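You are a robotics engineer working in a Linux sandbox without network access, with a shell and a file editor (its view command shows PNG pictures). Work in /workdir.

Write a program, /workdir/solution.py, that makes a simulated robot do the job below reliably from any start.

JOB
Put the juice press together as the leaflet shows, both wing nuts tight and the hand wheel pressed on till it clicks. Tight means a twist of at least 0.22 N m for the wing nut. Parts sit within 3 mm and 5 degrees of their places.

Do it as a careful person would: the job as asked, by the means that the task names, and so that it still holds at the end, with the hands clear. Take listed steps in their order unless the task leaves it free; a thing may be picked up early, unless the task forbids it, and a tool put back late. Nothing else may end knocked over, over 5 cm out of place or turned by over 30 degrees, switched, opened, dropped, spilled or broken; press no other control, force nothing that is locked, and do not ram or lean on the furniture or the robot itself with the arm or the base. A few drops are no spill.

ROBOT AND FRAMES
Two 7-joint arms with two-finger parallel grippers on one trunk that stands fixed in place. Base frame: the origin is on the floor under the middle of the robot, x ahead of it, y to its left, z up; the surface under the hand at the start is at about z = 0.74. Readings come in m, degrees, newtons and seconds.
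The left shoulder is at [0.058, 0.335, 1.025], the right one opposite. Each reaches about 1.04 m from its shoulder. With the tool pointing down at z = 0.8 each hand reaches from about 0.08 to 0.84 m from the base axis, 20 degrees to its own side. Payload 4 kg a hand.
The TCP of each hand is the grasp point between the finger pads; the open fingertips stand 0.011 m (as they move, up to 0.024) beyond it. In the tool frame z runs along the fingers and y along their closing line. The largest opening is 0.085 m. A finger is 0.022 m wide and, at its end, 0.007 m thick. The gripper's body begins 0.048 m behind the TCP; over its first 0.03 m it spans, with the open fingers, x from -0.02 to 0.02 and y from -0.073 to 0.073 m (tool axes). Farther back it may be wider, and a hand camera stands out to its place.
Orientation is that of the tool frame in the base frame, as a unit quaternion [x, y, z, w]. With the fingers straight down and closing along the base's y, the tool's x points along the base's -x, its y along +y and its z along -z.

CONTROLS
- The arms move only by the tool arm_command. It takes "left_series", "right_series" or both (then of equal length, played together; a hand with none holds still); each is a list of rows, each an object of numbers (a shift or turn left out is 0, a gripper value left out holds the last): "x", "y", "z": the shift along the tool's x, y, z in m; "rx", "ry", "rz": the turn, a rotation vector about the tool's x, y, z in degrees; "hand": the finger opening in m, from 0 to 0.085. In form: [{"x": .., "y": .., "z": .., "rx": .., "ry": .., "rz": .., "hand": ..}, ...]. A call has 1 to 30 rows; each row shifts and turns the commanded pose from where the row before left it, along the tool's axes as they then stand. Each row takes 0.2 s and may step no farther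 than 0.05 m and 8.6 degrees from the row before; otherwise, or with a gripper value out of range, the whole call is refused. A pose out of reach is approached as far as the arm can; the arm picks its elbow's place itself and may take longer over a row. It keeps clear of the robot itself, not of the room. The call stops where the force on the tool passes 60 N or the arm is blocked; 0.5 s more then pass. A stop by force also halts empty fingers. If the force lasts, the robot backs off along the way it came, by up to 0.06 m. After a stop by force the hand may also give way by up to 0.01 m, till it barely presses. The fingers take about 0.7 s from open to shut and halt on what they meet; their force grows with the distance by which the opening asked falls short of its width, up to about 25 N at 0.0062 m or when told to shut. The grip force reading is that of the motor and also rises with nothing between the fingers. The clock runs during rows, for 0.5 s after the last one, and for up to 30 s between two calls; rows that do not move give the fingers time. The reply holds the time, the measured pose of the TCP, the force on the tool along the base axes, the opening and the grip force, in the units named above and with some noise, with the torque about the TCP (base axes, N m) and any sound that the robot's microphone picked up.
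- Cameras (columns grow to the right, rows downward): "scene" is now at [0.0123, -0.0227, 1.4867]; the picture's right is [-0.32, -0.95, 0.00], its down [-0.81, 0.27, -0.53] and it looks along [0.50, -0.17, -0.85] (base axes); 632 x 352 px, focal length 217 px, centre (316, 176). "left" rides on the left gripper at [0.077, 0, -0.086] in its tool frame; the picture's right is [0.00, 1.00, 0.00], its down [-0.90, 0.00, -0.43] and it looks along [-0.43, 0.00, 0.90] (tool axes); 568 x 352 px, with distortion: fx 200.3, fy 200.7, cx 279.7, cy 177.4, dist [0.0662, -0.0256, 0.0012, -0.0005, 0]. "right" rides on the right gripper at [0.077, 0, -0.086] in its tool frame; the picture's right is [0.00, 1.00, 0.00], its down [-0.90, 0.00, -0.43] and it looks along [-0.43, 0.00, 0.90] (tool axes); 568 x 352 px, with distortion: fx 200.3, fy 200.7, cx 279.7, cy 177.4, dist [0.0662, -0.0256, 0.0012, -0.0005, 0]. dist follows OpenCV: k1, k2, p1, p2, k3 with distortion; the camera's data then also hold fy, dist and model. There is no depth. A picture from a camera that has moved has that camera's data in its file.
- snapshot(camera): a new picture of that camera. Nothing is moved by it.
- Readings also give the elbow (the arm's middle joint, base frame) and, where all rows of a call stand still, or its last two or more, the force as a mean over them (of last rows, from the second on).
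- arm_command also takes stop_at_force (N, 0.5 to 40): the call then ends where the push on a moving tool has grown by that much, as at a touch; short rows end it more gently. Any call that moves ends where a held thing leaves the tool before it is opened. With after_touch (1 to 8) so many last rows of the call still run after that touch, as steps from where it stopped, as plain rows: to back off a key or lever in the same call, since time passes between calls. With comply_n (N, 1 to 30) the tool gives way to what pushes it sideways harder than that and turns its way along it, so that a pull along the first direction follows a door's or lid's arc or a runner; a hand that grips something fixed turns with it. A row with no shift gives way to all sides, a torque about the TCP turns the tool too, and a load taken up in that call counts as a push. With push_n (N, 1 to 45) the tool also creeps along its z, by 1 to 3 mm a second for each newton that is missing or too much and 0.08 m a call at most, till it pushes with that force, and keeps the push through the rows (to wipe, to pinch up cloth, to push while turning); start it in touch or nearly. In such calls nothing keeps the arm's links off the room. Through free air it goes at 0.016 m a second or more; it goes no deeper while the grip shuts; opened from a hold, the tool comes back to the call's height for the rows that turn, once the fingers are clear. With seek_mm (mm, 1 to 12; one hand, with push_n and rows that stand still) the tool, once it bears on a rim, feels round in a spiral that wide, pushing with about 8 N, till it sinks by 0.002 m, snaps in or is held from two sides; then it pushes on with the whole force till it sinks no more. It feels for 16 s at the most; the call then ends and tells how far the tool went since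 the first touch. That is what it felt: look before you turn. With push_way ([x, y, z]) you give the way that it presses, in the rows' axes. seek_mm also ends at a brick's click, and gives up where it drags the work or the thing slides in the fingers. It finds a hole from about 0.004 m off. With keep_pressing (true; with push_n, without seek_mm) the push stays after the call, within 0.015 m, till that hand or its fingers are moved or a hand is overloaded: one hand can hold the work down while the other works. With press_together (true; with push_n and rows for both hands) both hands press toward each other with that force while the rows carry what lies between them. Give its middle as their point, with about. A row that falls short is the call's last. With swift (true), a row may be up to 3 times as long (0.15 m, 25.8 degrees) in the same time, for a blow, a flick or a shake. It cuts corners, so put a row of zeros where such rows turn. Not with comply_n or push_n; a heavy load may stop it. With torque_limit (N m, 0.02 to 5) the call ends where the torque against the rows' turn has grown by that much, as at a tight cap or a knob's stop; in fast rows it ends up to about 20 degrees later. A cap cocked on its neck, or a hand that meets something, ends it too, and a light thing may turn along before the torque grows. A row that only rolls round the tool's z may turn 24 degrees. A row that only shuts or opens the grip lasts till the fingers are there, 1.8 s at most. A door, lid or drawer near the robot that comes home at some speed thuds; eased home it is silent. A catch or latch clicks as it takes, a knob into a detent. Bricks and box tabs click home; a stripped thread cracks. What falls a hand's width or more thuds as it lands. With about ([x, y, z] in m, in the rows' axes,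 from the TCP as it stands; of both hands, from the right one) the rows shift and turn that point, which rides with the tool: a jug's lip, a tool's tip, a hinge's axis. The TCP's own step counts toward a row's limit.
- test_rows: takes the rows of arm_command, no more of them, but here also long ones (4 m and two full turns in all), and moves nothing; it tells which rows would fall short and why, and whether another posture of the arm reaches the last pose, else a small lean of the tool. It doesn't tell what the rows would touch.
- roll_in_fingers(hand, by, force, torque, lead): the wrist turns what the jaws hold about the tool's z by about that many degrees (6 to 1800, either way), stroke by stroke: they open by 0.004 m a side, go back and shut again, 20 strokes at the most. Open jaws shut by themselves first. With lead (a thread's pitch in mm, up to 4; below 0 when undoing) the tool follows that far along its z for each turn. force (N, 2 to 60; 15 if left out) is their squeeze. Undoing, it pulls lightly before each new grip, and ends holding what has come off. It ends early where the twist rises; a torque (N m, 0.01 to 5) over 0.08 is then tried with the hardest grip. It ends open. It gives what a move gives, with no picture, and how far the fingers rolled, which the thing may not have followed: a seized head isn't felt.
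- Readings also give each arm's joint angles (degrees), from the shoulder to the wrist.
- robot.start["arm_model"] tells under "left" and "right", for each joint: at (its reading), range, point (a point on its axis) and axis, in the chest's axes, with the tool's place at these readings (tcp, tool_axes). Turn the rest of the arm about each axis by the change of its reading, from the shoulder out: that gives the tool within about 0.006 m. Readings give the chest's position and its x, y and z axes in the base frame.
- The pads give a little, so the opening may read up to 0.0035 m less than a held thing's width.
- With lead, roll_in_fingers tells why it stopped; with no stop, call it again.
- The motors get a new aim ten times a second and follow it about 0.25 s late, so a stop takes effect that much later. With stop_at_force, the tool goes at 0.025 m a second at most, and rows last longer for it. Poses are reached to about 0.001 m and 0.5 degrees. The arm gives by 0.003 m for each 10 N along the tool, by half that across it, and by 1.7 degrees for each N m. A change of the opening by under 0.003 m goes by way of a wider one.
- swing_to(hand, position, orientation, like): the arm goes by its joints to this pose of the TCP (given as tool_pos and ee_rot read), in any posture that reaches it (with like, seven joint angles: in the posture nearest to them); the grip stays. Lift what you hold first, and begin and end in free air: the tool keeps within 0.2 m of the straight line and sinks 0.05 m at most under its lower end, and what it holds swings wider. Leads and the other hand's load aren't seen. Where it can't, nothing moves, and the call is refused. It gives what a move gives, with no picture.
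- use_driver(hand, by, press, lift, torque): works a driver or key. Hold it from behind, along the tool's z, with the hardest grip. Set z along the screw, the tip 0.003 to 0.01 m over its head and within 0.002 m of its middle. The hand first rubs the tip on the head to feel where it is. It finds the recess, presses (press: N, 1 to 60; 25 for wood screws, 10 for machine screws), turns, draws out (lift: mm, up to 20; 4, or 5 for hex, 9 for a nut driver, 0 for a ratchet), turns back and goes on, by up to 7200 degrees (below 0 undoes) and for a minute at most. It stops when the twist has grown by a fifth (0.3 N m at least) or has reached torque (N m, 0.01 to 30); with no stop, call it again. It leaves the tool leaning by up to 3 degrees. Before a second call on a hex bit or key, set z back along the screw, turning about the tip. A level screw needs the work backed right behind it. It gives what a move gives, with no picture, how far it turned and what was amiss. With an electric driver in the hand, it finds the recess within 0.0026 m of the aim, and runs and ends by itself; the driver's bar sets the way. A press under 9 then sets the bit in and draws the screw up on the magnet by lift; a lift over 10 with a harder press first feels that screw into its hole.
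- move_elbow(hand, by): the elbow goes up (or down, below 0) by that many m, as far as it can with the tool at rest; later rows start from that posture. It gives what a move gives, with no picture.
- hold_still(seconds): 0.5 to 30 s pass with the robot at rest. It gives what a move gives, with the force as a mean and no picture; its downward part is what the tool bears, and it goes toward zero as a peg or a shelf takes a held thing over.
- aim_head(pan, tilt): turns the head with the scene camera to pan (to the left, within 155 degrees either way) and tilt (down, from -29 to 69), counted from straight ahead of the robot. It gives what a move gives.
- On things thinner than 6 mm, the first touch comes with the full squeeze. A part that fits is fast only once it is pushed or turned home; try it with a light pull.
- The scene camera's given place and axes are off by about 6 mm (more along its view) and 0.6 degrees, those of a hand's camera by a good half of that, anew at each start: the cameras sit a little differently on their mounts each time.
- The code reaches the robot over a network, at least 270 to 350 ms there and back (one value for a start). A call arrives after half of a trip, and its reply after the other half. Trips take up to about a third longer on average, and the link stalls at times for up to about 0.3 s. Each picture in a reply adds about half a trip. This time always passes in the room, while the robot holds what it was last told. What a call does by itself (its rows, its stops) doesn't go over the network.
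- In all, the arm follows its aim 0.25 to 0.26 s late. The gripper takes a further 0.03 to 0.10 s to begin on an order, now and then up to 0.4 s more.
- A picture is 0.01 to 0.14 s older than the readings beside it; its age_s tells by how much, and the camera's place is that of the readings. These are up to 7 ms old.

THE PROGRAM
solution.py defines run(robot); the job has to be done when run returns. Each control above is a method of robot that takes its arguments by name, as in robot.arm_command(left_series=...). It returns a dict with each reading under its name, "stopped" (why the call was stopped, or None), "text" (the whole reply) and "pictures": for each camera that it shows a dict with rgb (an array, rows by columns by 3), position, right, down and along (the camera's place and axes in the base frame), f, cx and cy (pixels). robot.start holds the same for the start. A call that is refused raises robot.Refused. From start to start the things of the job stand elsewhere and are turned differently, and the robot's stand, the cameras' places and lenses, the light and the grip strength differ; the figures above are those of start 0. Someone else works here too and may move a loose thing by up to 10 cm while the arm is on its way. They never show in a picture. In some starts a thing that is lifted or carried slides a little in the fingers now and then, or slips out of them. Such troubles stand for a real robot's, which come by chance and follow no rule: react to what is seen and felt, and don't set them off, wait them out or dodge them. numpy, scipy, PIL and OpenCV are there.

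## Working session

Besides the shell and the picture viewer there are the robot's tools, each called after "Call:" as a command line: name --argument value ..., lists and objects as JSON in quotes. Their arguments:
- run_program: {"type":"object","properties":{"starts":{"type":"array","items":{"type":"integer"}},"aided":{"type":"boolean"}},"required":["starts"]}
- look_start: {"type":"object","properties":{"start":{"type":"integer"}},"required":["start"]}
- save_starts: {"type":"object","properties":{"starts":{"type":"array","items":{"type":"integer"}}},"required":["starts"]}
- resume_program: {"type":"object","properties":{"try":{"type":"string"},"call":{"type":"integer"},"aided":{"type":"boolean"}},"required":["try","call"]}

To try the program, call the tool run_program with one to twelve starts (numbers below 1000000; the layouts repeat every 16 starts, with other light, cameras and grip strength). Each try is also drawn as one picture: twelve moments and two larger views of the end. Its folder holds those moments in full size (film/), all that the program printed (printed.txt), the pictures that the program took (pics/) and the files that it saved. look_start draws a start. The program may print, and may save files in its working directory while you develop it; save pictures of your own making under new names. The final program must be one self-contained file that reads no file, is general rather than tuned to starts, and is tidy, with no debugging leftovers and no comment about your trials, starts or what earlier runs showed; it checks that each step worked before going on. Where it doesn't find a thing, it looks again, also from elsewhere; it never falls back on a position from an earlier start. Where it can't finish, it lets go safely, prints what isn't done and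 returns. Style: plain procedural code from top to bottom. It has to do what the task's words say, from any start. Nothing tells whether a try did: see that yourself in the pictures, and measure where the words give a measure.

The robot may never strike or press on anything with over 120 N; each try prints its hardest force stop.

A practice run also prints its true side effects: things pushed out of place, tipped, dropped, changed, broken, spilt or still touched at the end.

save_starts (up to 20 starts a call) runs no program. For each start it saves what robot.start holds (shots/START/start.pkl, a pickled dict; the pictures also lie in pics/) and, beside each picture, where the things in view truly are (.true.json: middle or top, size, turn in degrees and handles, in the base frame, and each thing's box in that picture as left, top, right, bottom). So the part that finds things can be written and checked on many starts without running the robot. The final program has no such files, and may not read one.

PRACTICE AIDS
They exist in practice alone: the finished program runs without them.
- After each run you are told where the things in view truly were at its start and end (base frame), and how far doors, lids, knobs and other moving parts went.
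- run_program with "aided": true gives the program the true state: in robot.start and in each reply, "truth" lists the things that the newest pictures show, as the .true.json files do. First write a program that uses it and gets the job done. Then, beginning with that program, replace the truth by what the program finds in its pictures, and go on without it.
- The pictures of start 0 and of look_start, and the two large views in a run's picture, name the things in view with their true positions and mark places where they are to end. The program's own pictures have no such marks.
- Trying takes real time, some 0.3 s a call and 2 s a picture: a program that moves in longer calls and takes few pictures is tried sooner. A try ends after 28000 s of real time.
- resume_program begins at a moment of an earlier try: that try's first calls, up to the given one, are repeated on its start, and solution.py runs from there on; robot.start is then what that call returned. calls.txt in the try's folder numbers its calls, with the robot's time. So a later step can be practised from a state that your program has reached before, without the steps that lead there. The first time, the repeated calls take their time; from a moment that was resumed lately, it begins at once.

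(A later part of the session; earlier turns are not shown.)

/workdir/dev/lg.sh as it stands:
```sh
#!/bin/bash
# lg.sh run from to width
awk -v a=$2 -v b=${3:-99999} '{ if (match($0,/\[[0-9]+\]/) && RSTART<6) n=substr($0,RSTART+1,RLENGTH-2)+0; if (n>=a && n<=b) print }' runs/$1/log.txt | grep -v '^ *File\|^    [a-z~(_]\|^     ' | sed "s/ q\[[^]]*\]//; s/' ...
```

Call:
run_program --starts '[17,25,26,20]'

```text
start 17: the program ran to its end; ended at 979 s after 381 calls; force stops 0; side effects: none; picture: runs/018_start17/film.png
truly, at the start (base frame, m): drain plate middle [0.382, 0.157, 0.755], turned 49.0 degrees; juice strainer middle [0.463, 0.284, 0.757], turned 99.0 degrees; oak stave middle [0.571, 0.238, 0.802], turned -72.0 degrees; oak stave middle [0.583, 0.2, 0.802], turned -72.0 degrees; oak stave middle [0.595, 0.162, 0.802], turned -72.0 degrees; oak stave middle [0.607, 0.124, 0.802], turned -72.0 degrees; oak stave middle [0.62, 0.086, 0.802], turned -72.0 degrees; oak stave middle [0.632, 0.047, 0.802], turned -72.0 degrees; oak stave middle [0.637, 0.259, 0.802], turned -72.0 degrees; oak stave middle [0.65, 0.221, 0.802], turned -72.0 degrees; oak stave middle [0.662, 0.183, 0.802], turned -72.0 degrees; oak stave middle [0.674, 0.145, 0.802], turned -72.0 degrees; oak stave middle [0.686, 0.107, 0.802], turned -72.0 degrees; oak stave middle [0.699, 0.069, 0.802], turned -72.0 degrees; basket hoop middle [0.406, -0.276, 0.749], turned -8.0 degrees; press head middle [0.642, -0.483, 0.798], turned -138.0 degrees
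truly, at the end (base frame, m): drain plate middle [0.52, -0.111, 0.783], turned 54.0 degrees; juice strainer middle [0.413, -0.109, 0.779], turned 98.0 degrees; oak stave middle [0.52, -0.048, 0.818], turned -179.0 degrees; oak stave middle [0.466, -0.079, 0.818], turned -120.0 degrees; oak stave middle [0.458, -0.109, 0.818], turned -90.0 degrees; oak stave middle [0.466, -0.141, 0.818], turned -60.0 degrees; oak stave middle [0.489, -0.164, 0.818], turned -30.0 degrees; oak stave middle [0.551, -0.164, 0.818], turned -150.0 degrees; oak stave middle [0.52, -0.172, 0.818], turned 0.0 degrees; oak stave middle [0.65, 0.222, 0.802], turned -72.0 degrees; oak stave middle [0.501, 0.151, 0.79], turned -90.0 degrees; oak stave middle [0.574, -0.078, 0.818], turned -60.0 degrees; oak stave middle [0.582, -0.11, 0.818], turned -90.0 degrees; oak stave middle [0.574, -0.141, 0.818], turned -120.0 degrees; basket hoop middle [0.406, -0.276, 0.749], turned -8.0 degrees; press head middle [0.642, -0.483, 0.798], turned -138.0 degrees
look_for drain plate [61] t145 [0.3826 0.157  0.755 ]
look_for stave [107] t249 [0.6385 0.2592 0.802 ]
look_for stave [293] t707 [ 0.5514 -0.0566  0.76  ]
look_for stave [325] t804 [0.5003 0.1504 0.7889]
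Stopped: no hand can get at the stave. Not fitted: stave, stave, hoop, press head, wing nut, wing nut, hand wheel

start 25: the program ran to its end; ended at 482 s after 192 calls; force stops 0; side effects: none; picture: runs/018_start25/film.png
truly, at the start (base frame, m): drain plate middle [0.352, 0.107, 0.755], turned 139.0 degrees; juice strainer middle [0.491, 0.323, 0.757], turned 164.0 degrees; oak stave middle [0.489, 0.245, 0.802], turned -87.0 degrees; oak stave middle [0.491, 0.205, 0.802], turned -87.0 degrees; oak stave middle [0.494, 0.165, 0.802], turned -87.0 degrees; oak stave middle [0.496, 0.125, 0.802], turned -87.0 degrees; oak stave middle [0.498, 0.085, 0.802], turned -87.0 degrees; oak stave middle [0.5, 0.045, 0.802], turned -87.0 degrees; oak stave middle [0.559, 0.249, 0.802], turned -87.0 degrees; oak stave middle [0.561, 0.209, 0.802], turned -87.0 degrees; oak stave middle [0.563, 0.169, 0.802], turned -87.0 degrees; oak stave middle [0.566, 0.129, 0.802], turned -87.0 degrees; oak stave middle [0.568, 0.089, 0.802], turned -87.0 degrees; oak stave middle [0.57, 0.049, 0.802], turned -87.0 degrees; basket hoop middle [0.367, -0.394, 0.749], turned -94.0 degrees; press head middle [0.561, -0.526, 0.798], turned -80.0 degrees
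truly, at the end (base frame, m): drain plate middle [0.519, -0.159, 0.783], turned 97.0 degrees; juice strainer middle [0.413, -0.16, 0.779], turned 123.0 degrees; oak stave middle [0.401, 0.399, 0.79], turned -90.0 degrees; oak stave middle [0.491, 0.205, 0.802], turned -87.0 degrees; oak stave middle [0.494, 0.165, 0.802], turned -87.0 degrees; oak stave middle [0.496, 0.125, 0.802], turned -87.0 degrees; oak stave middle [0.498, 0.086, 0.802], turned -87.0 degrees; oak stave middle [0.52, -0.222, 0.818], turned -1.0 degrees; oak stave middle [0.559, 0.249, 0.802], turned -87.0 degrees; oak stave middle [0.561, 0.209, 0.802], turned -87.0 degrees; oak stave middle [0.563, 0.169, 0.802], turned -87.0 degrees; oak stave middle [0.566, 0.129, 0.802], turned -87.0 degrees; oak stave middle [0.568, 0.089, 0.802], turned -87.0 degrees; oak stave middle [0.57, 0.049, 0.802], turned -87.0 degrees; basket hoop middle [0.367, -0.394, 0.749], turned -94.0 degrees; press head middle [0.561, -0.526, 0.798], turned -80.0 degrees
look_for stave [86] t196 [0.4999 0.0465 0.802 ]
look_for stave [148] t359 [0.4004 0.3994 0.7899]
Stopped: no hand can get at the stave. Not fitted: stave, stave, stave, stave, stave, stave, stave, stave, stave, stave, stave, hoop, press head, wing nut, wing nut, hand wheel

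start 26: the program ran to its end; ended at 1015 s after 437 calls; force stops 0; side effects: none; picture: runs/018_start26/film.png
truly, at the start (base frame, m): drain plate middle [0.41, 0.078, 0.755], turned 168.0 degrees; juice strainer middle [0.547, 0.245, 0.757], turned -12.0 degrees; oak stave middle [0.573, 0.124, 0.802], turned -77.0 degrees; oak stave middle [0.582, 0.085, 0.802], turned -77.0 degrees; oak stave middle [0.591, 0.046, 0.802], turned -77.0 degrees; oak stave middle [0.6, 0.007, 0.802], turned -77.0 degrees; oak stave middle [0.609, -0.032, 0.802], turned -77.0 degrees; oak stave middle [0.618, -0.071, 0.802], turned -77.0 degrees; oak stave middle [0.641, 0.139, 0.802], turned -77.0 degrees; oak stave middle [0.65, 0.101, 0.802], turned -77.0 degrees; oak stave middle [0.659, 0.062, 0.802], turned -77.0 degrees; oak stave middle [0.668, 0.023, 0.802], turned -77.0 degrees; oak stave middle [0.677, -0.016, 0.802], turned -77.0 degrees; oak stave middle [0.686, -0.055, 0.802], turned -77.0 degrees; basket hoop middle [0.438, -0.352, 0.749], turned -4.0 degrees; press head middle [0.662, -0.302, 0.798], turned 66.0 degrees
truly, at the end (base frame, m): drain plate middle [0.57, -0.209, 0.783], turned 138.0 degrees; juice strainer middle [0.464, -0.21, 0.779], turned -5.0 degrees; oak stave middle [0.516, -0.241, 0.818], turned -60.0 degrees; oak stave middle [0.6, -0.264, 0.818], turned -150.0 degrees; oak stave middle [0.539, -0.263, 0.818], turned 150.0 degrees; oak stave middle [0.57, -0.272, 0.818], turned 0.0 degrees; oak stave middle [0.539, -0.156, 0.818], turned 30.0 degrees; oak stave middle [0.601, -0.156, 0.818], turned 150.0 degrees; oak stave middle [0.516, -0.179, 0.818], turned -120.0 degrees; oak stave middle [0.508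, -0.21, 0.818], turned -90.0 degrees; oak stave middle [0.623, -0.179, 0.818], turned 120.0 degrees; oak stave middle [0.57, -0.148, 0.818], turned 0.0 degrees; basket hoop middle [0.569, -0.21, 0.864], turned 43.0 degrees; press head middle [0.569, -0.209, 0.898], turned 90.0 degrees; wing nut middle [0.57, -0.322, 0.939], turned 172.0 degrees; wing nut middle [0.57, -0.098, 0.939], turned -164.0 degrees
look_for wing nut [269] t606 [ 0.4968 -0.0817  0.76  ]
The press is put together.

start 20: the program ran to its end; ended at 729 s after 284 calls; force stops 0; side effects: none; picture: runs/018_start20/film.png
truly, at the start (base frame, m): drain plate middle [0.407, 0.215, 0.755], turned 27.0 degrees; juice strainer middle [0.444, -0.144, 0.757], turned 153.0 degrees; oak stave middle [0.525, 0.183, 0.802], turned -82.0 degrees; oak stave middle [0.531, 0.143, 0.802], turned -82.0 degrees; oak stave middle [0.537, 0.103, 0.802], turned -82.0 degrees; oak stave middle [0.543, 0.064, 0.802], turned -82.0 degrees; oak stave middle [0.548, 0.024, 0.802], turned -82.0 degrees; oak stave middle [0.554, -0.015, 0.802], turned -82.0 degrees; oak stave middle [0.594, 0.193, 0.802], turned -82.0 degrees; oak stave middle [0.6, 0.153, 0.802], turned -82.0 degrees; oak stave middle [0.606, 0.114, 0.802], turned -82.0 degrees; oak stave middle [0.612, 0.074, 0.802], turned -82.0 degrees; oak stave middle [0.618, 0.035, 0.802], turned -82.0 degrees; oak stave middle [0.624, -0.005, 0.802], turned -82.0 degrees; basket hoop middle [0.578, -0.643, 0.749], turned 116.0 degrees; press head middle [0.647, -0.342, 0.798], turned -63.0 degrees
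truly, at the end (base frame, m): drain plate middle [0.572, -0.211, 0.783], turned -55.0 degrees; juice strainer middle [0.464, -0.21, 0.779], turned 136.0 degrees; oak stave middle [0.526, 0.183, 0.802], turned -82.0 degrees; oak stave middle [0.45, -0.051, 0.79], turned 120.0 degrees; oak stave middle [0.601, -0.264, 0.818], turned -150.0 degrees; oak stave middle [0.539, -0.264, 0.818], turned 150.0 degrees; oak stave middle [0.624, -0.24, 0.818], turned -120.0 degrees; oak stave middle [0.57, -0.271, 0.818], turned 0.0 degrees; oak stave middle [0.595, 0.193, 0.802], turned -82.0 degrees; oak stave middle [0.601, 0.153, 0.802], turned -82.0 degrees; oak stave middle [0.607, 0.114, 0.802], turned -82.0 degrees; oak stave middle [0.612, 0.074, 0.802], turned -82.0 degrees; oak stave middle [0.618, 0.035, 0.802], turned -82.0 degrees; oak stave middle [0.57, -0.148, 0.818], turned 0.0 degrees; basket hoop middle [0.578, -0.643, 0.749], turned 116.0 degrees; press head middle [0.663, -0.386, 0.798], turned -76.0 degrees
look_for drain plate [70] t176 [ 0.4498 -0.0507  0.7634]
look_for drain plate [97] t246 [ 0.4517 -0.0476  0.7668]
look_for stave [208] t504 [ 0.52   -0.1828  0.76  ]
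look_for stave [239] t591 [ 0.4502 -0.0514  0.7917]
Stopped: no hand can get at the stave. Not fitted: stave, stave, stave, stave, stave, stave, stave, hoop, press head, wing nut, wing nut, hand wheel
```

```bash
cd /workdir; dev/lg.sh 018_start25 76 192 190 | grep -v ' pic \|view>\|travel'
```

```text
 [76] t173.4 lower>centre l 414.1 -158.8 830.6 y180.1 l0.1 s-0.1 F[-0.3,0.7,-0.4] w13.8 {sf: 5} 
 [77] t174.4 lower>centre l 414.6 -159.7 831.4 y180.0 l0.1 s-0.1 F[-0.6,-0.3,-0.2] w13.8 {sf: 5} 
 [78] t176.7 g>lower l 414.7 -160.1 811.3 y180.0 l0.1 s-0.1 F[0.5,-0.8,0.5] w13.8 {sf: 10} row 1: TOUCH 
 # lower gap 2.1 off [ 0.3 -0.5]
 [79] t177.9 let_go>set_finge l 414.8 -160.2 811.3 y180.1 l0.1 s-0.1 F[0.5,1.0,0.3] w31.6 
 [80] t179.1 move_part>let_go l 414.7 -159.9 835.1 y180.1 l0.1 s-0.0 F[1.1,0.1,-0.4] w31.6 
== [80] t179 stave [ 0. -0.062 0. ]
 # plan stave right cost 2.62 span 0.024 from [ 0.4999 0.0465 93.098 0.752 0. 0. ] to [ 0.52 -0.221 0.051 0.768 0. 0. ] pick [ 0.5021 0.0466 0.8584 183.098 8. ] put [ 0.52 -0.2188 0.8744 270
 [83] t192.2 pick_up>reach_dow r 501.9 46.0 883.5 y183.0 l7.9 s0.1 F[0.4,0.1,-0.2] w31.1 {sf: 5} 
 [84] t193.2 lower>centre r 502.1 47.1 883.7 y183.0 l7.8 s0.0 F[-0.6,0.0,0.6] w31.1 {sf: 5} 
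 [85] t195.0 g>lower r 501.6 48.1 868.9 y183.0 l8.3 s-0.2 F[0.6,0.0,0.8] w31.1 {sf: 4} row 1: TOUCH 
 # lower gap 10.5 off [0.1 1. ]
 [86] t196.0 pick_up>reach_dow r 499.9 48.5 900.3 y182.9 l7.9 s-0.1 F[0.7,1.0,-0.2] w31.1 
look_for stave [86] t196 [0.4999 0.0465 0.802 ]
 # find_fallen ('stave', 0.32, array([ 0.5003, 0.047 , 94.0768, 0.7485, -0.3674, -0.2431]), array([0.5 , 0.0467, 0.7985]))
 # find_fallen ('stave', 0.32, array([ 0.5818, 0.1781, 105.0214, 0.7931, -1.8244, 62.757 ]), array([0.569 , 0.2207, 0.816 ]))
 # find_fallen ('stave', 0.27, array([ 0.4014, 0.2406, 92.7976, 0.7748, 90. , 0. ]), array([0.4513, 0.2431, 0.7748]))
 # found [ 0.5003 0.047 94.0768 0.7485 0. 0. ]
 # plan stave right cost 2.94 span 0.024 from [ 0.5003 0.047 94.0768 0.7485 0. 0. ] to [ 0.52 -0.221 0.051 0.768 0. 0. ] pick [ 0.5003 0.047 0.8536 184.0768 0. ] put [ 0.52 -0.221 0.8731 270
 [124] t305.4 pick_up>reach_dow r 497.7 47.5 878.2 y184.2 l0.0 s0.2 F[-0.5,-1.1,0.9] w31.3 {sf: 5} 
 [125] t306.4 lower>centre r 501.1 48.2 878.3 y184.2 l0.0 s0.1 F[-0.4,0.3,0.7] w31.3 {sf: 5} 
 [126] t307.4 lower>centre r 499.6 47.1 879.1 y184.2 l0.0 s0.1 F[1.1,-0.3,0.2] w31.3 {sf: 5} 
 [127] t309.2 g>lower r 500.3 47.1 854.3 y184.2 l0.0 s0.2 F[-0.3,0.6,-0.1] w31.3 {sf: 4} 
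 # lower gap 0.7 off [ 0.6 -0.3]
 [128] t310.4 pick_up>set_finge r 500.3 47.2 854.5 y184.2 l0.0 s0.2 F[0.7,-0.6,0.0] w24.0 
 [129] t311.4 move_part>pick_up r 500.4 46.7 873.8 y184.2 l0.0 s0.2 F[-0.1,-0.1,0.1] w24.0 
 [131] t317.3 lower>centre r 519.8 -220.0 893.6 y269.8 l-0.2 s-0.1 F[-0.6,0.8,-0.6] w24.0 {sf: 5} 
 [132] t319.1 g>lower r 518.7 -221.3 870.2 y269.8 l-0.1 s-0.1 F[0.6,-0.7,3.6] w24.0 {sf: 10} 
 # lower gap -3.8 off [-0.9 -1.2]
 [133] t320.3 let_go>set_finge r 518.6 -221.1 868.2 y269.8 l-0.1 s-0.1 F[0.0,0.2,0.2] w30.5 
 [134] t321.4 move_part>let_go r 519.0 -219.7 900.3 y269.8 l-0.2 s-0.0 F[-0.8,-0.4,-0.3] w30.5 
== [134] t321 stave [ 0. 0.062 180. ]
 # plan stave left cost 2.57 span 0.024 from [ 0.4891 0.2462 93.098 0.752 0. 0. ] to [ 0.5199 -0.097 180.051 0.768 0. 0. ] pick [ 0.4913 0.2463 0.8584 183.098 8. ] put [ 0.5199 -0.0991 0.874
 [137] t332.2 pick_up>reach_dow l 491.8 245.2 883.2 y183.1 l8.1 s-0.1 F[-0.2,-0.8,0.4] w31.8 {sf: 5} 
 [138] t334.0 g>lower l 492.3 245.8 858.3 y183.1 l8.1 s-0.1 F[0.7,0.2,0.5] w31.8 {sf: 4} 
 # lower gap -0.1 off [ 0.5 -0.1]
 [139] t335.5 pick_up>set_finge l 492.4 245.9 858.3 y183.1 l8.1 s-0.1 F[-0.2,-0.7,0.3] w24.2 
 [140] t336.5 move_part>pick_up l 492.2 246.0 878.5 y183.1 l8.1 s-0.1 F[-0.4,-0.1,-0.5] w24.2 
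 [143] t349.9 go>swing l 300.1 499.6 1119.6 y210.1 l0.1 s-0.0 F[0.5,-0.3,-0.9] w24.2 
 [145] t354.8 lower>centre l 402.9 399.0 866.5 y179.8 l7.7 s-0.1 F[0.7,-1.1,0.4] w24.2 {sf: 5} 
 [146] t356.8 g>lower l 402.8 398.8 846.3 y179.9 l7.7 s-0.1 F[-0.8,-0.4,0.1] w24.2 {sf: 3} row 1: TOUCH 
 # lower gap -0.1 off [ 0.1 -0.8]
 [147] t358.0 let_go>set_finge l 402.8 398.8 846.3 y179.9 l7.7 s-0.1 F[0.2,0.4,0.5] w33.6 
 [148] t359.0 put_aside>let_go l 402.7 399.0 877.9 y179.8 l7.6 s-0.2 F[-0.4,0.5,-0.8] w33.6 
look_for stave [148] t359 [0.4004 0.3994 0.7899]
 # find_fallen ('stave', 0.4, array([ 0.4613, 0.2601, 93.299 , 0.7568, 90. , 0. ]), array([0.5112, 0.2629, 0.7568]))
 # find_fallen ('stave', 0.31, array([ 0.477 , 0.2581, 119.9246, 0.7495, 82.3512, -40.899 ]), array([0.5269, 0.2612, 0.7478]))
 # find_fallen ('stave', 0.35, array([ 0.469 , 0.2575, 118.9357, 0.7491, 82.5239, -38.881 ]), array([0.5189, 0.2607, 0.748 ]))
 # find_fallen ('stave', 0.33, array([ 0.477 , 0.2582, 118.9741, 0.7486, 82.1301, -39.3994]), array([0.5269, 0.2611, 0.7477]))
 # found [ 0.477 0.2582 118.9741 0.7486 82.1301 -39.3994]
 # plan None
Stopped: no hand can get at the stave. Not fitted: stave, stave, stave, stave, stave, stave, stave, stave, stave, stave, stave, hoop, press head, wing nut, wing nut, hand wheel
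```

View /workdir/runs/018_start25/film.png

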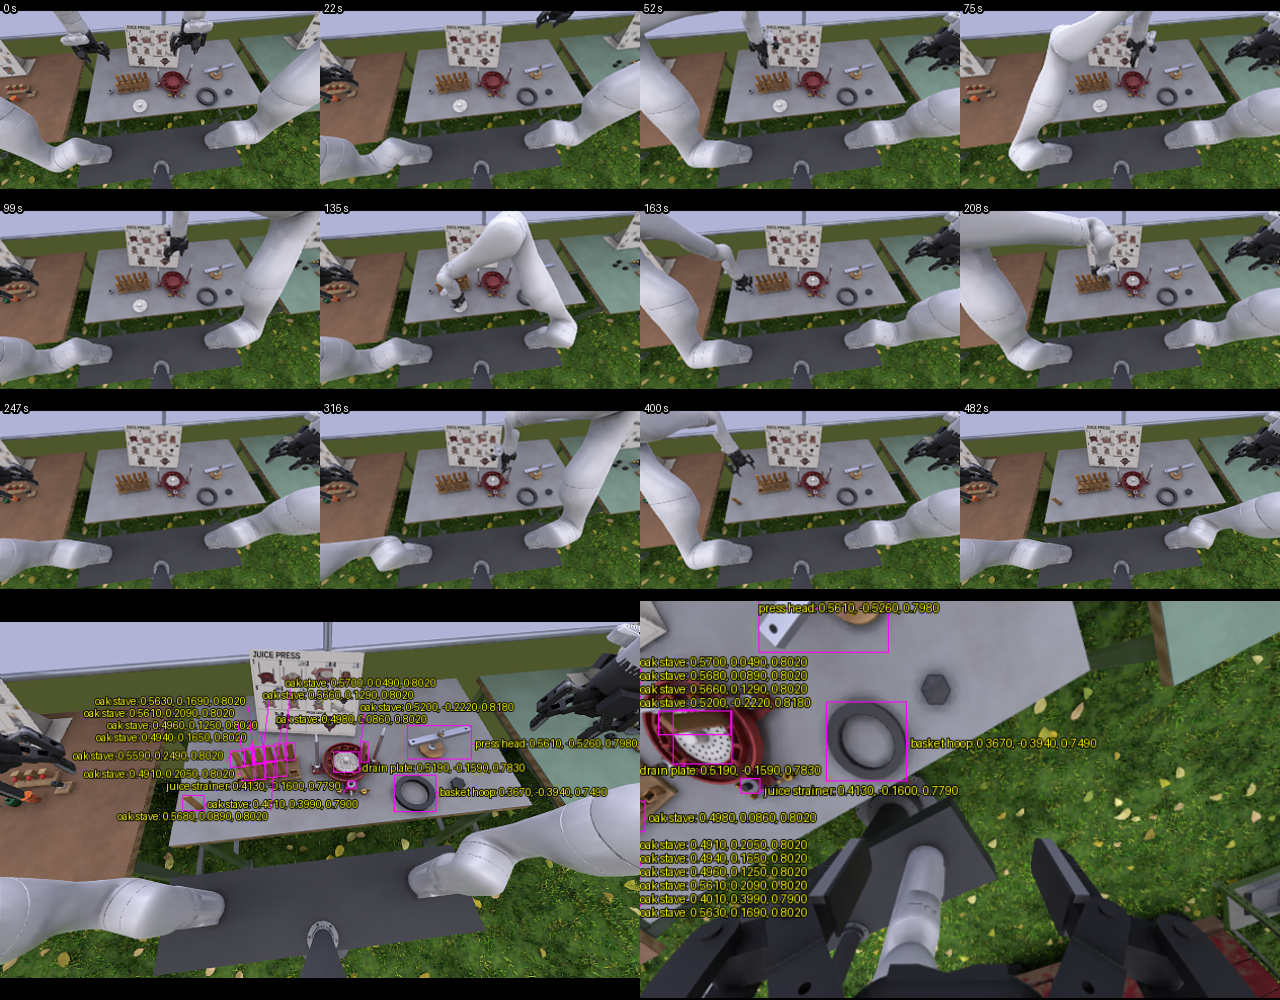

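```bash
cd /workdir; grep -h calibrate -A1 runs/018_*/log.txt | grep -v '^  \[\|^--' | cut -c1-420; grep '\[14[0-4]\]' runs/018_start25/log.txt | cut -c1-420; echo; for r in 17 20 25 26; do echo "## $r"; grep -h 'travel\|swing' runs/018_start$r/log.txt | grep -v ' $\|\] *$' | cut -c1-400; done
```

```text
   # calibrate ({'right': array([-0.003 , -0.0064,  0.0017,  0.0078, -0.3217,  0.1971, -0.0004, -0.0004]), 'left': array([-0.0015,  0.0003,  0.0003,  0.0416, -0.0617,  0.1107,  0.0004,  0.0004])}, array([ 0.5213, -0.1101, -0.0002,  0.74  ,  0.    ,  0.    ]), array([  0.6358,   0.1533, 107.8381,   0.74  ,   0.    ,   0.    ]))
   # find ('hoop', 0.82, array([ 0.4075, -0.2761,  1.8756,  0.74  ,  0.    ,  0.    ]))
   # calibrate ({'right': array([-0.0009, -0.0021,  0.0106, -0.2025,  0.1152,  0.0702, -0.0006,  0.    ]), 'left': array([-0.0001, -0.0019,  0.0014, -0.1362, -0.2019,  0.0104,  0.0006, -0.    ])}, array([ 0.5708, -0.2107,  0.0434,  0.74  ,  0.    ,  0.    ]), array([ 0.5751,  0.0881, 98.3518,  0.74  ,  0.    ,  0.    ]))
   # find ('hoop', 0.81, array([ 0.5788, -0.6432, -4.2697,  0.74  ,  0.    ,  0.    ]))
   # calibrate ({'right': array([ 0.0029,  0.0006,  0.0023, -0.0557,  0.0776, -0.0345,  0.0005, -0.0004]), 'left': array([ 0.0019, -0.0011,  0.0151,  0.1076,  0.2667,  0.0816, -0.0005,  0.0004])}, array([ 0.52 , -0.159,  0.051,  0.74 ,  0.   ,  0.   ]), array([ 0.5295,  0.1482, 93.098 ,  0.74  ,  0.    ,  0.    ]))
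   # find ('hoop', 0.85, array([ 0.3679, -0.3928, -5.7184,  0.74  ,  0.    ,  0.    ]))
   # calibrate ({'right': array([ 0.0019,  0.0008,  0.0027, -0.1556, -0.1352,  0.2978,  0.0007,  0.0001]), 'left': array([-0.0002, -0.0032, -0.0113,  0.0758, -0.1471,  0.0514, -0.0007, -0.0001])}, array([ 0.5699, -0.2092, -0.0555,  0.74  ,  0.    ,  0.    ]), array([  0.6293,   0.035 , 103.078 ,   0.74  ,   0.    ,   0.    ]))
   # find ('hoop', 0.83, array([ 0.4377, -0.351 ,  0.1376,  0.74  ,  0.    ,  0.    ]))
  [140] t336.5 move_part>pick_up l 492.2 246.0 878.5 y183.1 l8.1 s-0.1 F[-0.4,-0.1,-0.5] T[-0.01,0.03,0.0] w24.2 q[154,-46,122,95,37,70,-45]   
  [141] t339.9 go>travel l 434.4 58.7 979.5 y150.9 l7.6 s0.2 F[0.8,0.3,0.1] T[0.0,-0.01,0.01] w24.2 q[175,-55,94,82,49,97,-48]   ['left hand out of reach, approached as far as the arm can: row 10 (row 10: joint 1 at its end (1 is at the shoulder); short by 0.025 m and 4.0 degrees)']
  [142] t344.0 go>travel l 300.4 498.7 1122.2 y210.1 l-0.1 s0.1 F[-0.8,0.8,-0.7] T[-0.01,0.01,0.02] w24.2 q[78,-40,58,96,34,104,-47]   
  [143] t349.9 go>swing l 300.1 499.6 1119.6 y210.1 l0.1 s-0.0 F[0.5,-0.3,-0.9] T[-0.01,-0.04,0.02] w24.2 q[-29,-3,6,96,0,87,5]   
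  [144] t353.8 go>travel l 402.9 399.8 871.8 y179.8 l7.7 s-0.1 F[0.0,0.8,-0.7] T[-0.02,0.0,0.0] w24.2 q[-17,25,-9,112,7,51,4]   

## 17
## 20
## 25
## 26
```

```bash
cd /workdir; dev/lg.sh 018_start20 51 125 210 | grep -v ' pic \|view>' 
```

```text
 # calibrate ({'right': array([-0.0009, -0.0021, 0.0106, -0.2025, 0.1152, 0.0702, -0.0006, 0. ]), 'left': array([-0.0001, -0.0019, 0.0014, -0.1362, -0.2019, 0.0104, 0.0006, -0. ])}, array([ 0.5708, -0.2107, 0.0
 # find ('hoop', 0.81, array([ 0.5788, -0.6432, -4.2697, 0.74 , 0. , 0. ]))
 # find ('press head', 0.57, array([ 0.6476, -0.3429, 117.2604, 0.74 , 0. , 0. ]))
 # find ('drain plate', 0.83, array([ 0.4077, 0.215 , 13.8818, 0.74 , 0. , 0. ]))
 # find ('hand wheel', 0.76, array([ 0.4322, -0.6172, 11.1677, 0.74 , 0. , 0. ]))
 # find ('wing nut', 0.75, array([ 0.4128, -0.2897, 57.0679, 0.74 , 0. , 0. ]))
 # find ('wing nut', 0.6, array([ 0.6749, -0.0882, 30.816 , 0.74 , 0. , 0. ]))
 # find ('strainer', 0.86, array([ 0.4452, -0.1446, 20.6152, 0.74 , 0. , 0. ]))
== [51] t116 drain plate [0 0 0]
 # plan drain plate right cost 0.13 span 0.0216 from [ 0.4077 0.215 13.8818 0.74 0. 0. ] to [ 0.5708 -0.2107 0.0434 0.768 0. 0. ] pick [ 0.4077 0.215 0.7732 238.8818 0. ] put [ 0.5708 -0.2107 0.8012 135.0434 0.
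 [52] t130.8 go>travel r 407.7 214.8 834.7 y238.9 l-0.4 s0.1 F[1.1,0.3,1.2] w85.2 
 # find ('drain plate', 0.81, array([0.4084, 0.2141, 0.9773, 0.74 , 0. , 0. ]))
 [54] t132.9 pick_up>set_finge r 407.4 214.2 833.7 y238.9 l-0.2 s0.1 F[0.4,0.3,0.0] w42.3 
 [55] t135.1 pick_up>reach_dow r 408.3 213.7 799.8 y241.1 l0.2 s0.1 F[0.2,-0.3,-0.2] w42.3 {sf: 5} 
 [56] t137.0 g>lower r 409.0 213.9 772.8 y241.1 l0.2 s0.1 F[-0.3,-0.4,-0.5] w42.3 {sf: 4} 
 # lower gap -0.4 off [ 0. -0.2]
 [57] t138.5 pick_up>set_finge r 408.8 213.7 774.2 y241.1 l0.2 s0.0 F[-0.7,0.3,2.0] w21.8 
 [58] t139.6 move_part>pick_up r 408.5 213.0 792.5 y241.2 l0.3 s-0.0 F[0.1,0.7,-1.2] w21.8 
 [59] t145.1 go>travel r 571.0 -211.2 871.8 y135.3 l-0.2 s-0.2 F[-1.0,0.2,-0.7] w21.8 
 [60] t146.7 lower>centre r 571.4 -211.1 867.9 y135.3 l-0.2 s-0.2 F[-0.4,0.1,1.0] w21.8 {sf: 5} row 1: TOUCH 
 # lower gap 65.7 off [ 0.5 -0.8]
 [61] t155.3 g>feel_in r 564.1 -200.7 825.7 y133.9 l-2.7 s2.1 F[-0.4,0.4,1.4] w21.8 {'push_n': 8, 'seek_mm': 3} row 3: SANK 
 # feel_in gap 23.6 off [-6.7 7.6]
 [62] t157.2 go>travel r 572.2 -209.9 871.5 y134.8 l-0.3 s0.0 F[-0.2,0.5,-0.8] w21.8 
 [63] t159.1 lower>centre r 571.0 -210.1 857.1 y134.8 l-0.1 s0.1 F[-0.3,0.1,1.0] w21.8 {sf: 5} row 1: TOUCH 
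 # lower gap 54.9 off [-0. 0.1]
 [64] t164.0 g>feel_in r 567.8 -204.5 836.8 y134.0 l-2.4 s1.3 F[-0.8,0.3,-0.2] w21.8 {'push_n': 8, 'seek_mm': 6} row 3: SANK 
 # feel_in gap 34.7 off [-2.8 4.2]
 [65] t169.8 go>travel r 452.7 -47.7 802.6 y240.3 l-0.3 s0.2 F[1.2,1.9,7.6] w21.8 
 [66] t171.1 lower>centre r 449.4 -51.3 790.0 y240.2 l-0.0 s0.0 F[0.1,0.7,3.7] w21.8 {sf: 5} 
 [67] t172.2 lower>centre r 449.7 -51.2 791.3 y240.1 l-0.1 s-0.1 F[0.1,-0.6,-0.9] w21.8 {sf: 5} 
 [68] t173.6 g>lower r 450.4 -50.8 789.7 y240.1 l-0.1 s-0.1 F[0.2,-0.6,-1.7] w21.8 {sf: 3} row 1: TOUCH 
 # lower gap 16.5 off [-0.2 -0.8]
 [69] t175.3 let_go>set_finge r 450.0 -51.5 789.9 y240.1 l-0.1 s-0.1 F[-0.3,0.4,0.1] w41.7 
 [70] t176.3 put_aside>let_go r 450.4 -50.9 823.1 y240.0 l-0.1 s0.1 F[0.5,-1.1,0.0] w41.7 
look_for drain plate [70] t176 [ 0.4498 -0.0507 0.7634]
 [71] t182.2 go>travel r 443.7 -90.0 909.4 y80.7 l17.9 s0.2 F[0.3,0.5,0.5] w85.2 
 [73] t186.9 go>travel r 488.6 -57.3 929.3 y171.0 l17.9 s0.1 F[0.3,0.5,-0.7] w85.2 
 [75] t191.0 go>travel r 456.4 -11.7 909.3 y261.1 l18.3 s-0.0 F[-0.1,0.8,-0.9] w85.2 
 [77] t195.3 go>travel r 411.4 -44.8 910.1 y350.9 l18.1 s-0.2 F[-0.1,0.6,-0.4] w85.2 
 # find_fallen ('drain plate', 0.93, array([ 0.4516, -0.0504, -13.626 , 0.74 , 0. , 0. ]), array([ 0.4516, -0.0504, 0.755 ]))
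 # found [ 0.4516 -0.0504 -13.626 0.74 0. 0. ]
 # plan drain plate right cost 0.14 span 0.0216 from [ 0.4516 -0.0504 -13.626 0.74 0. 0. ] to [ 0.5708 -0.2107 0.0434 0.768 0. 0. ] pick [ 0.4516 -0.0504 0.7732 226.374 0. ] put [ 0.5708 -0.2107 0.8012 135.0434
 [79] t203.1 go>travel r 451.2 -49.2 833.5 y226.3 l-0.0 s-0.1 F[-0.4,-0.3,0.3] w85.2 
 # find ('drain plate', 0.79, array([ 0.4522, -0.0504, -3.633 , 0.74 , 0. , 0. ]))
 [81] t205.1 pick_up>set_finge r 451.0 -49.6 833.4 y226.4 l-0.0 s-0.1 F[-0.1,0.0,-0.4] w41.7 
 [82] t207.3 pick_up>reach_dow r 452.5 -50.3 800.0 y221.6 l0.2 s-0.2 F[-1.1,0.0,0.0] w41.7 {sf: 5} 
 [83] t209.2 g>lower r 452.3 -51.0 772.5 y221.6 l0.1 s-0.1 F[0.1,-0.3,-1.0] w41.7 {sf: 4} 
 # lower gap -0.7 off [-0.4 -0.6]
 [84] t210.7 pick_up>set_finge r 452.3 -51.0 773.0 y221.6 l0.1 s-0.1 F[-0.2,-0.3,0.2] w21.6 
 [85] t211.8 move_part>pick_up r 452.2 -50.4 793.2 y221.6 l0.1 s-0.1 F[0.0,0.4,-0.7] w21.6 
 [86] t216.6 go>travel r 570.6 -211.1 871.5 y135.3 l-0.1 s-0.0 F[0.5,-0.5,-0.4] w21.6 
 [87] t218.3 lower>centre r 570.1 -210.5 861.6 y135.0 l-0.4 s-0.0 F[-0.3,0.3,0.1] w21.6 {sf: 5} row 1: TOUCH 
 # lower gap 60.6 off [-0.6 -0.5]
 [88] t226.6 g>feel_in r 564.2 -202.9 820.1 y133.9 l-5.9 s2.1 F[-0.1,0.3,0.8] w21.6 {'push_n': 8, 'seek_mm': 3} row 3: SANK 
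 # feel_in gap 19.4 off [-5.2 4. ]
 [89] t228.5 go>travel r 572.4 -210.5 872.4 y135.0 l0.1 s-0.1 F[-0.3,-0.4,1.4] w21.6 
 [90] t230.6 lower>centre r 571.3 -210.0 850.6 y134.8 l-0.2 s-0.1 F[0.0,0.3,-1.0] w21.6 {sf: 5} row 2: TOUCH 
 # lower gap 49.6 off [0.5 0.1]
 [91] t234.6 g>feel_in r 569.3 -206.1 835.8 y134.8 l-3.3 s0.8 F[1.2,-0.2,-0.2] w21.6 {'push_n': 8, 'seek_mm': 6} row 3: SANK 
 # feel_in gap 34.9 off [-0.6 2.3]
 [92] t240.1 go>travel r 450.5 -50.4 797.6 y239.7 l-0.1 s-0.1 F[-0.5,-0.7,-1.3] w21.6 
 [93] t241.1 lower>centre r 451.2 -49.6 795.5 y240.2 l0.2 s0.0 F[-1.0,0.1,2.7] w21.6 {sf: 5} 
 [94] t242.2 lower>centre r 451.3 -49.4 795.2 y240.2 l0.1 s-0.1 F[-0.1,1.8,5.0] w21.6 {sf: 5} 
 [95] t243.6 g>lower r 452.2 -47.6 793.1 y240.3 l-0.1 s0.2 F[0.2,-0.3,-1.2] w21.6 {sf: 3} row 1: TOUCH 
 # lower gap 19.9 off [1.6 2.4]
 [96] t244.9 let_go>set_finge r 452.2 -47.5 793.2 y240.3 l-0.1 s0.2 F[0.1,-0.1,-0.1] w43.0 
 [97] t246.0 put_aside>let_go r 451.3 -47.3 826.4 y240.3 l-0.1 s0.2 F[-0.1,-0.4,-0.9] w42.5 
look_for drain plate [97] t246 [ 0.4517 -0.0476 0.7668]
 [98] t251.9 go>travel r 447.4 -85.0 910.4 y81.0 l18.1 s-0.3 F[-1.3,-0.2,0.3] w84.6 
 [100] t256.6 go>travel r 489.5 -53.3 928.4 y171.3 l18.1 s-0.0 F[-0.6,-0.4,0.7] w84.6 
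 [102] t260.8 go>travel r 458.0 -10.7 910.4 y261.0 l18.0 s-0.4 F[0.4,0.3,0.7] w84.6 
 [104] t265.4 go>travel r 415.5 -41.2 910.2 y351.2 l18.2 s0.0 F[0.4,0.5,-0.7] w84.6 
 # find_fallen ('drain plate', 0.93, array([ 0.4536, -0.0482, 9.3388, 0.74 , 0. , 0. ]), array([ 0.4536, -0.0482, 0.755 ]))
 # found [ 0.4536 -0.0482 9.3388 0.74 0. 0. ]
 # plan drain plate right cost 0.14 span 0.0216 from [ 0.4536 -0.0482 9.3388 0.74 0. 0. ] to [ 0.5708 -0.2107 0.0434 0.768 0. 0. ] pick [ 0.4536 -0.0482 0.7732 234.3388 0. ] put [ 0.5708 -0.2107 0.8012 135.0434
 [106] t272.8 go>travel r 454.6 -48.1 833.8 y234.0 l0.1 s-0.1 F[-0.2,0.9,0.7] w84.6 
 # find ('drain plate', 0.78, array([ 0.454 , -0.0479, -2.0724, 0.74 , 0. , 0. ]))
 [108] t274.8 pick_up>set_finge r 454.4 -48.2 833.6 y234.1 l-0.0 s0.0 F[0.0,-0.9,0.2] w42.4 
 [109] t277.0 pick_up>reach_dow r 454.9 -46.7 800.7 y237.7 l0.1 s-0.1 F[0.2,0.5,0.5] w42.4 {sf: 5} 
 [110] t278.1 lower>centre r 455.0 -48.8 799.6 y237.6 l0.1 s-0.1 F[-1.1,-0.1,-0.4] w42.4 {sf: 5} 
 [111] t280.0 g>lower r 455.3 -47.3 773.1 y237.6 l0.1 s-0.1 F[-0.4,-1.2,-0.3] w42.4 {sf: 4} 
 # lower gap -0.1 off [0.7 0.6]
 [112] t281.5 pick_up>set_finge r 455.3 -47.0 773.8 y237.6 l0.1 s-0.1 F[-0.6,-0.2,1.7] w21.8 
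 [113] t282.6 move_part>pick_up r 454.1 -48.7 793.1 y237.7 l0.2 s-0.1 F[0.6,-1.5,-1.5] w21.8 
 [114] t287.8 go>travel r 571.7 -210.3 870.7 y135.2 l0.3 s-0.0 F[-0.7,-0.7,-0.8] w21.8 
 [115] t290.1 lower>centre r 572.9 -209.1 852.3 y135.3 l-0.2 s-0.1 F[-0.3,-0.6,3.0] w21.8 {sf: 5} row 2: TOUCH 
 # lower gap 50.5 off [0.8 2.3]
 [116] t297.0 g>feel_in r 568.4 -204.1 820.3 y134.8 l-0.6 s0.1 F[-0.5,-0.1,2.0] w21.8 {'push_n': 8, 'seek_mm': 3} row 3: SANK 
 # feel_in gap 18.5 off [-3.6 7.1]
 [117] t298.9 go>travel r 571.2 -210.7 871.6 y135.0 l-0.1 s-0.1 F[-0.4,0.1,-0.5] w21.8 
 [118] t301.8 lower>centre r 571.7 -211.0 820.7 y135.0 l-0.1 s-0.1 F[1.0,0.0,-0.7] w21.8 {sf: 5} 
 [119] t303.7 g>lower r 572.8 -211.6 808.7 y134.9 l0.1 s-0.3 F[-1.3,-0.3,1.0] w21.8 {sf: 10} row 1: TOUCH 
 # lower gap 6.9 off [0.7 0. ]
 [120] t307.5 g>feel_in r 572.2 -211.5 801.2 y134.8 l1.2 s0.0 F[-0.8,-0.7,-0.3] w21.8 {'push_n': 8, 'seek_mm': 6} row 3: SANK 
 # feel_in gap -0.6 off [-0.5 0.5]
 [121] t308.6 <genexpr>>seat r 573.4 -211.7 801.5 y135.0 l1.2 s0.0 F[-0.6,0.5,0.2] w21.8 {sf: 6} 
 [122] t309.9 let_go>set_finge r 573.3 -211.9 801.5 y134.8 l1.2 s0.0 F[0.1,0.6,0.1] w42.9 
 [123] t311.0 move_part>let_go r 573.0 -212.1 835.3 y135.0 l1.2 s-0.1 F[-0.5,-0.6,-0.7] w42.5 
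== [123] t311 strainer [-0.107 0. 0. ]
 # plan strainer right cost 0.57 span 0.014 from [ 0.4452 -0.1446 20.6152 0.74 0. 0. ] to [ 0.4641 -0.2107 0.0434 0.762 0. 0. ] pick [ 0.4452 -0.1446 0.7865 200.6152 0. ] put [ 0.4641 -0.2107 0.8085 180.0434 0.
 [124] t314.5 go>travel r 445.8 -144.1 846.1 y200.6 l0.1 s-0.1 F[-0.3,0.8,-0.8] w85.5 
 # find ('strainer', 0.86, array([ 0.4455, -0.1451, 2.7578, 0.74 , 0. , 0. ]))
```

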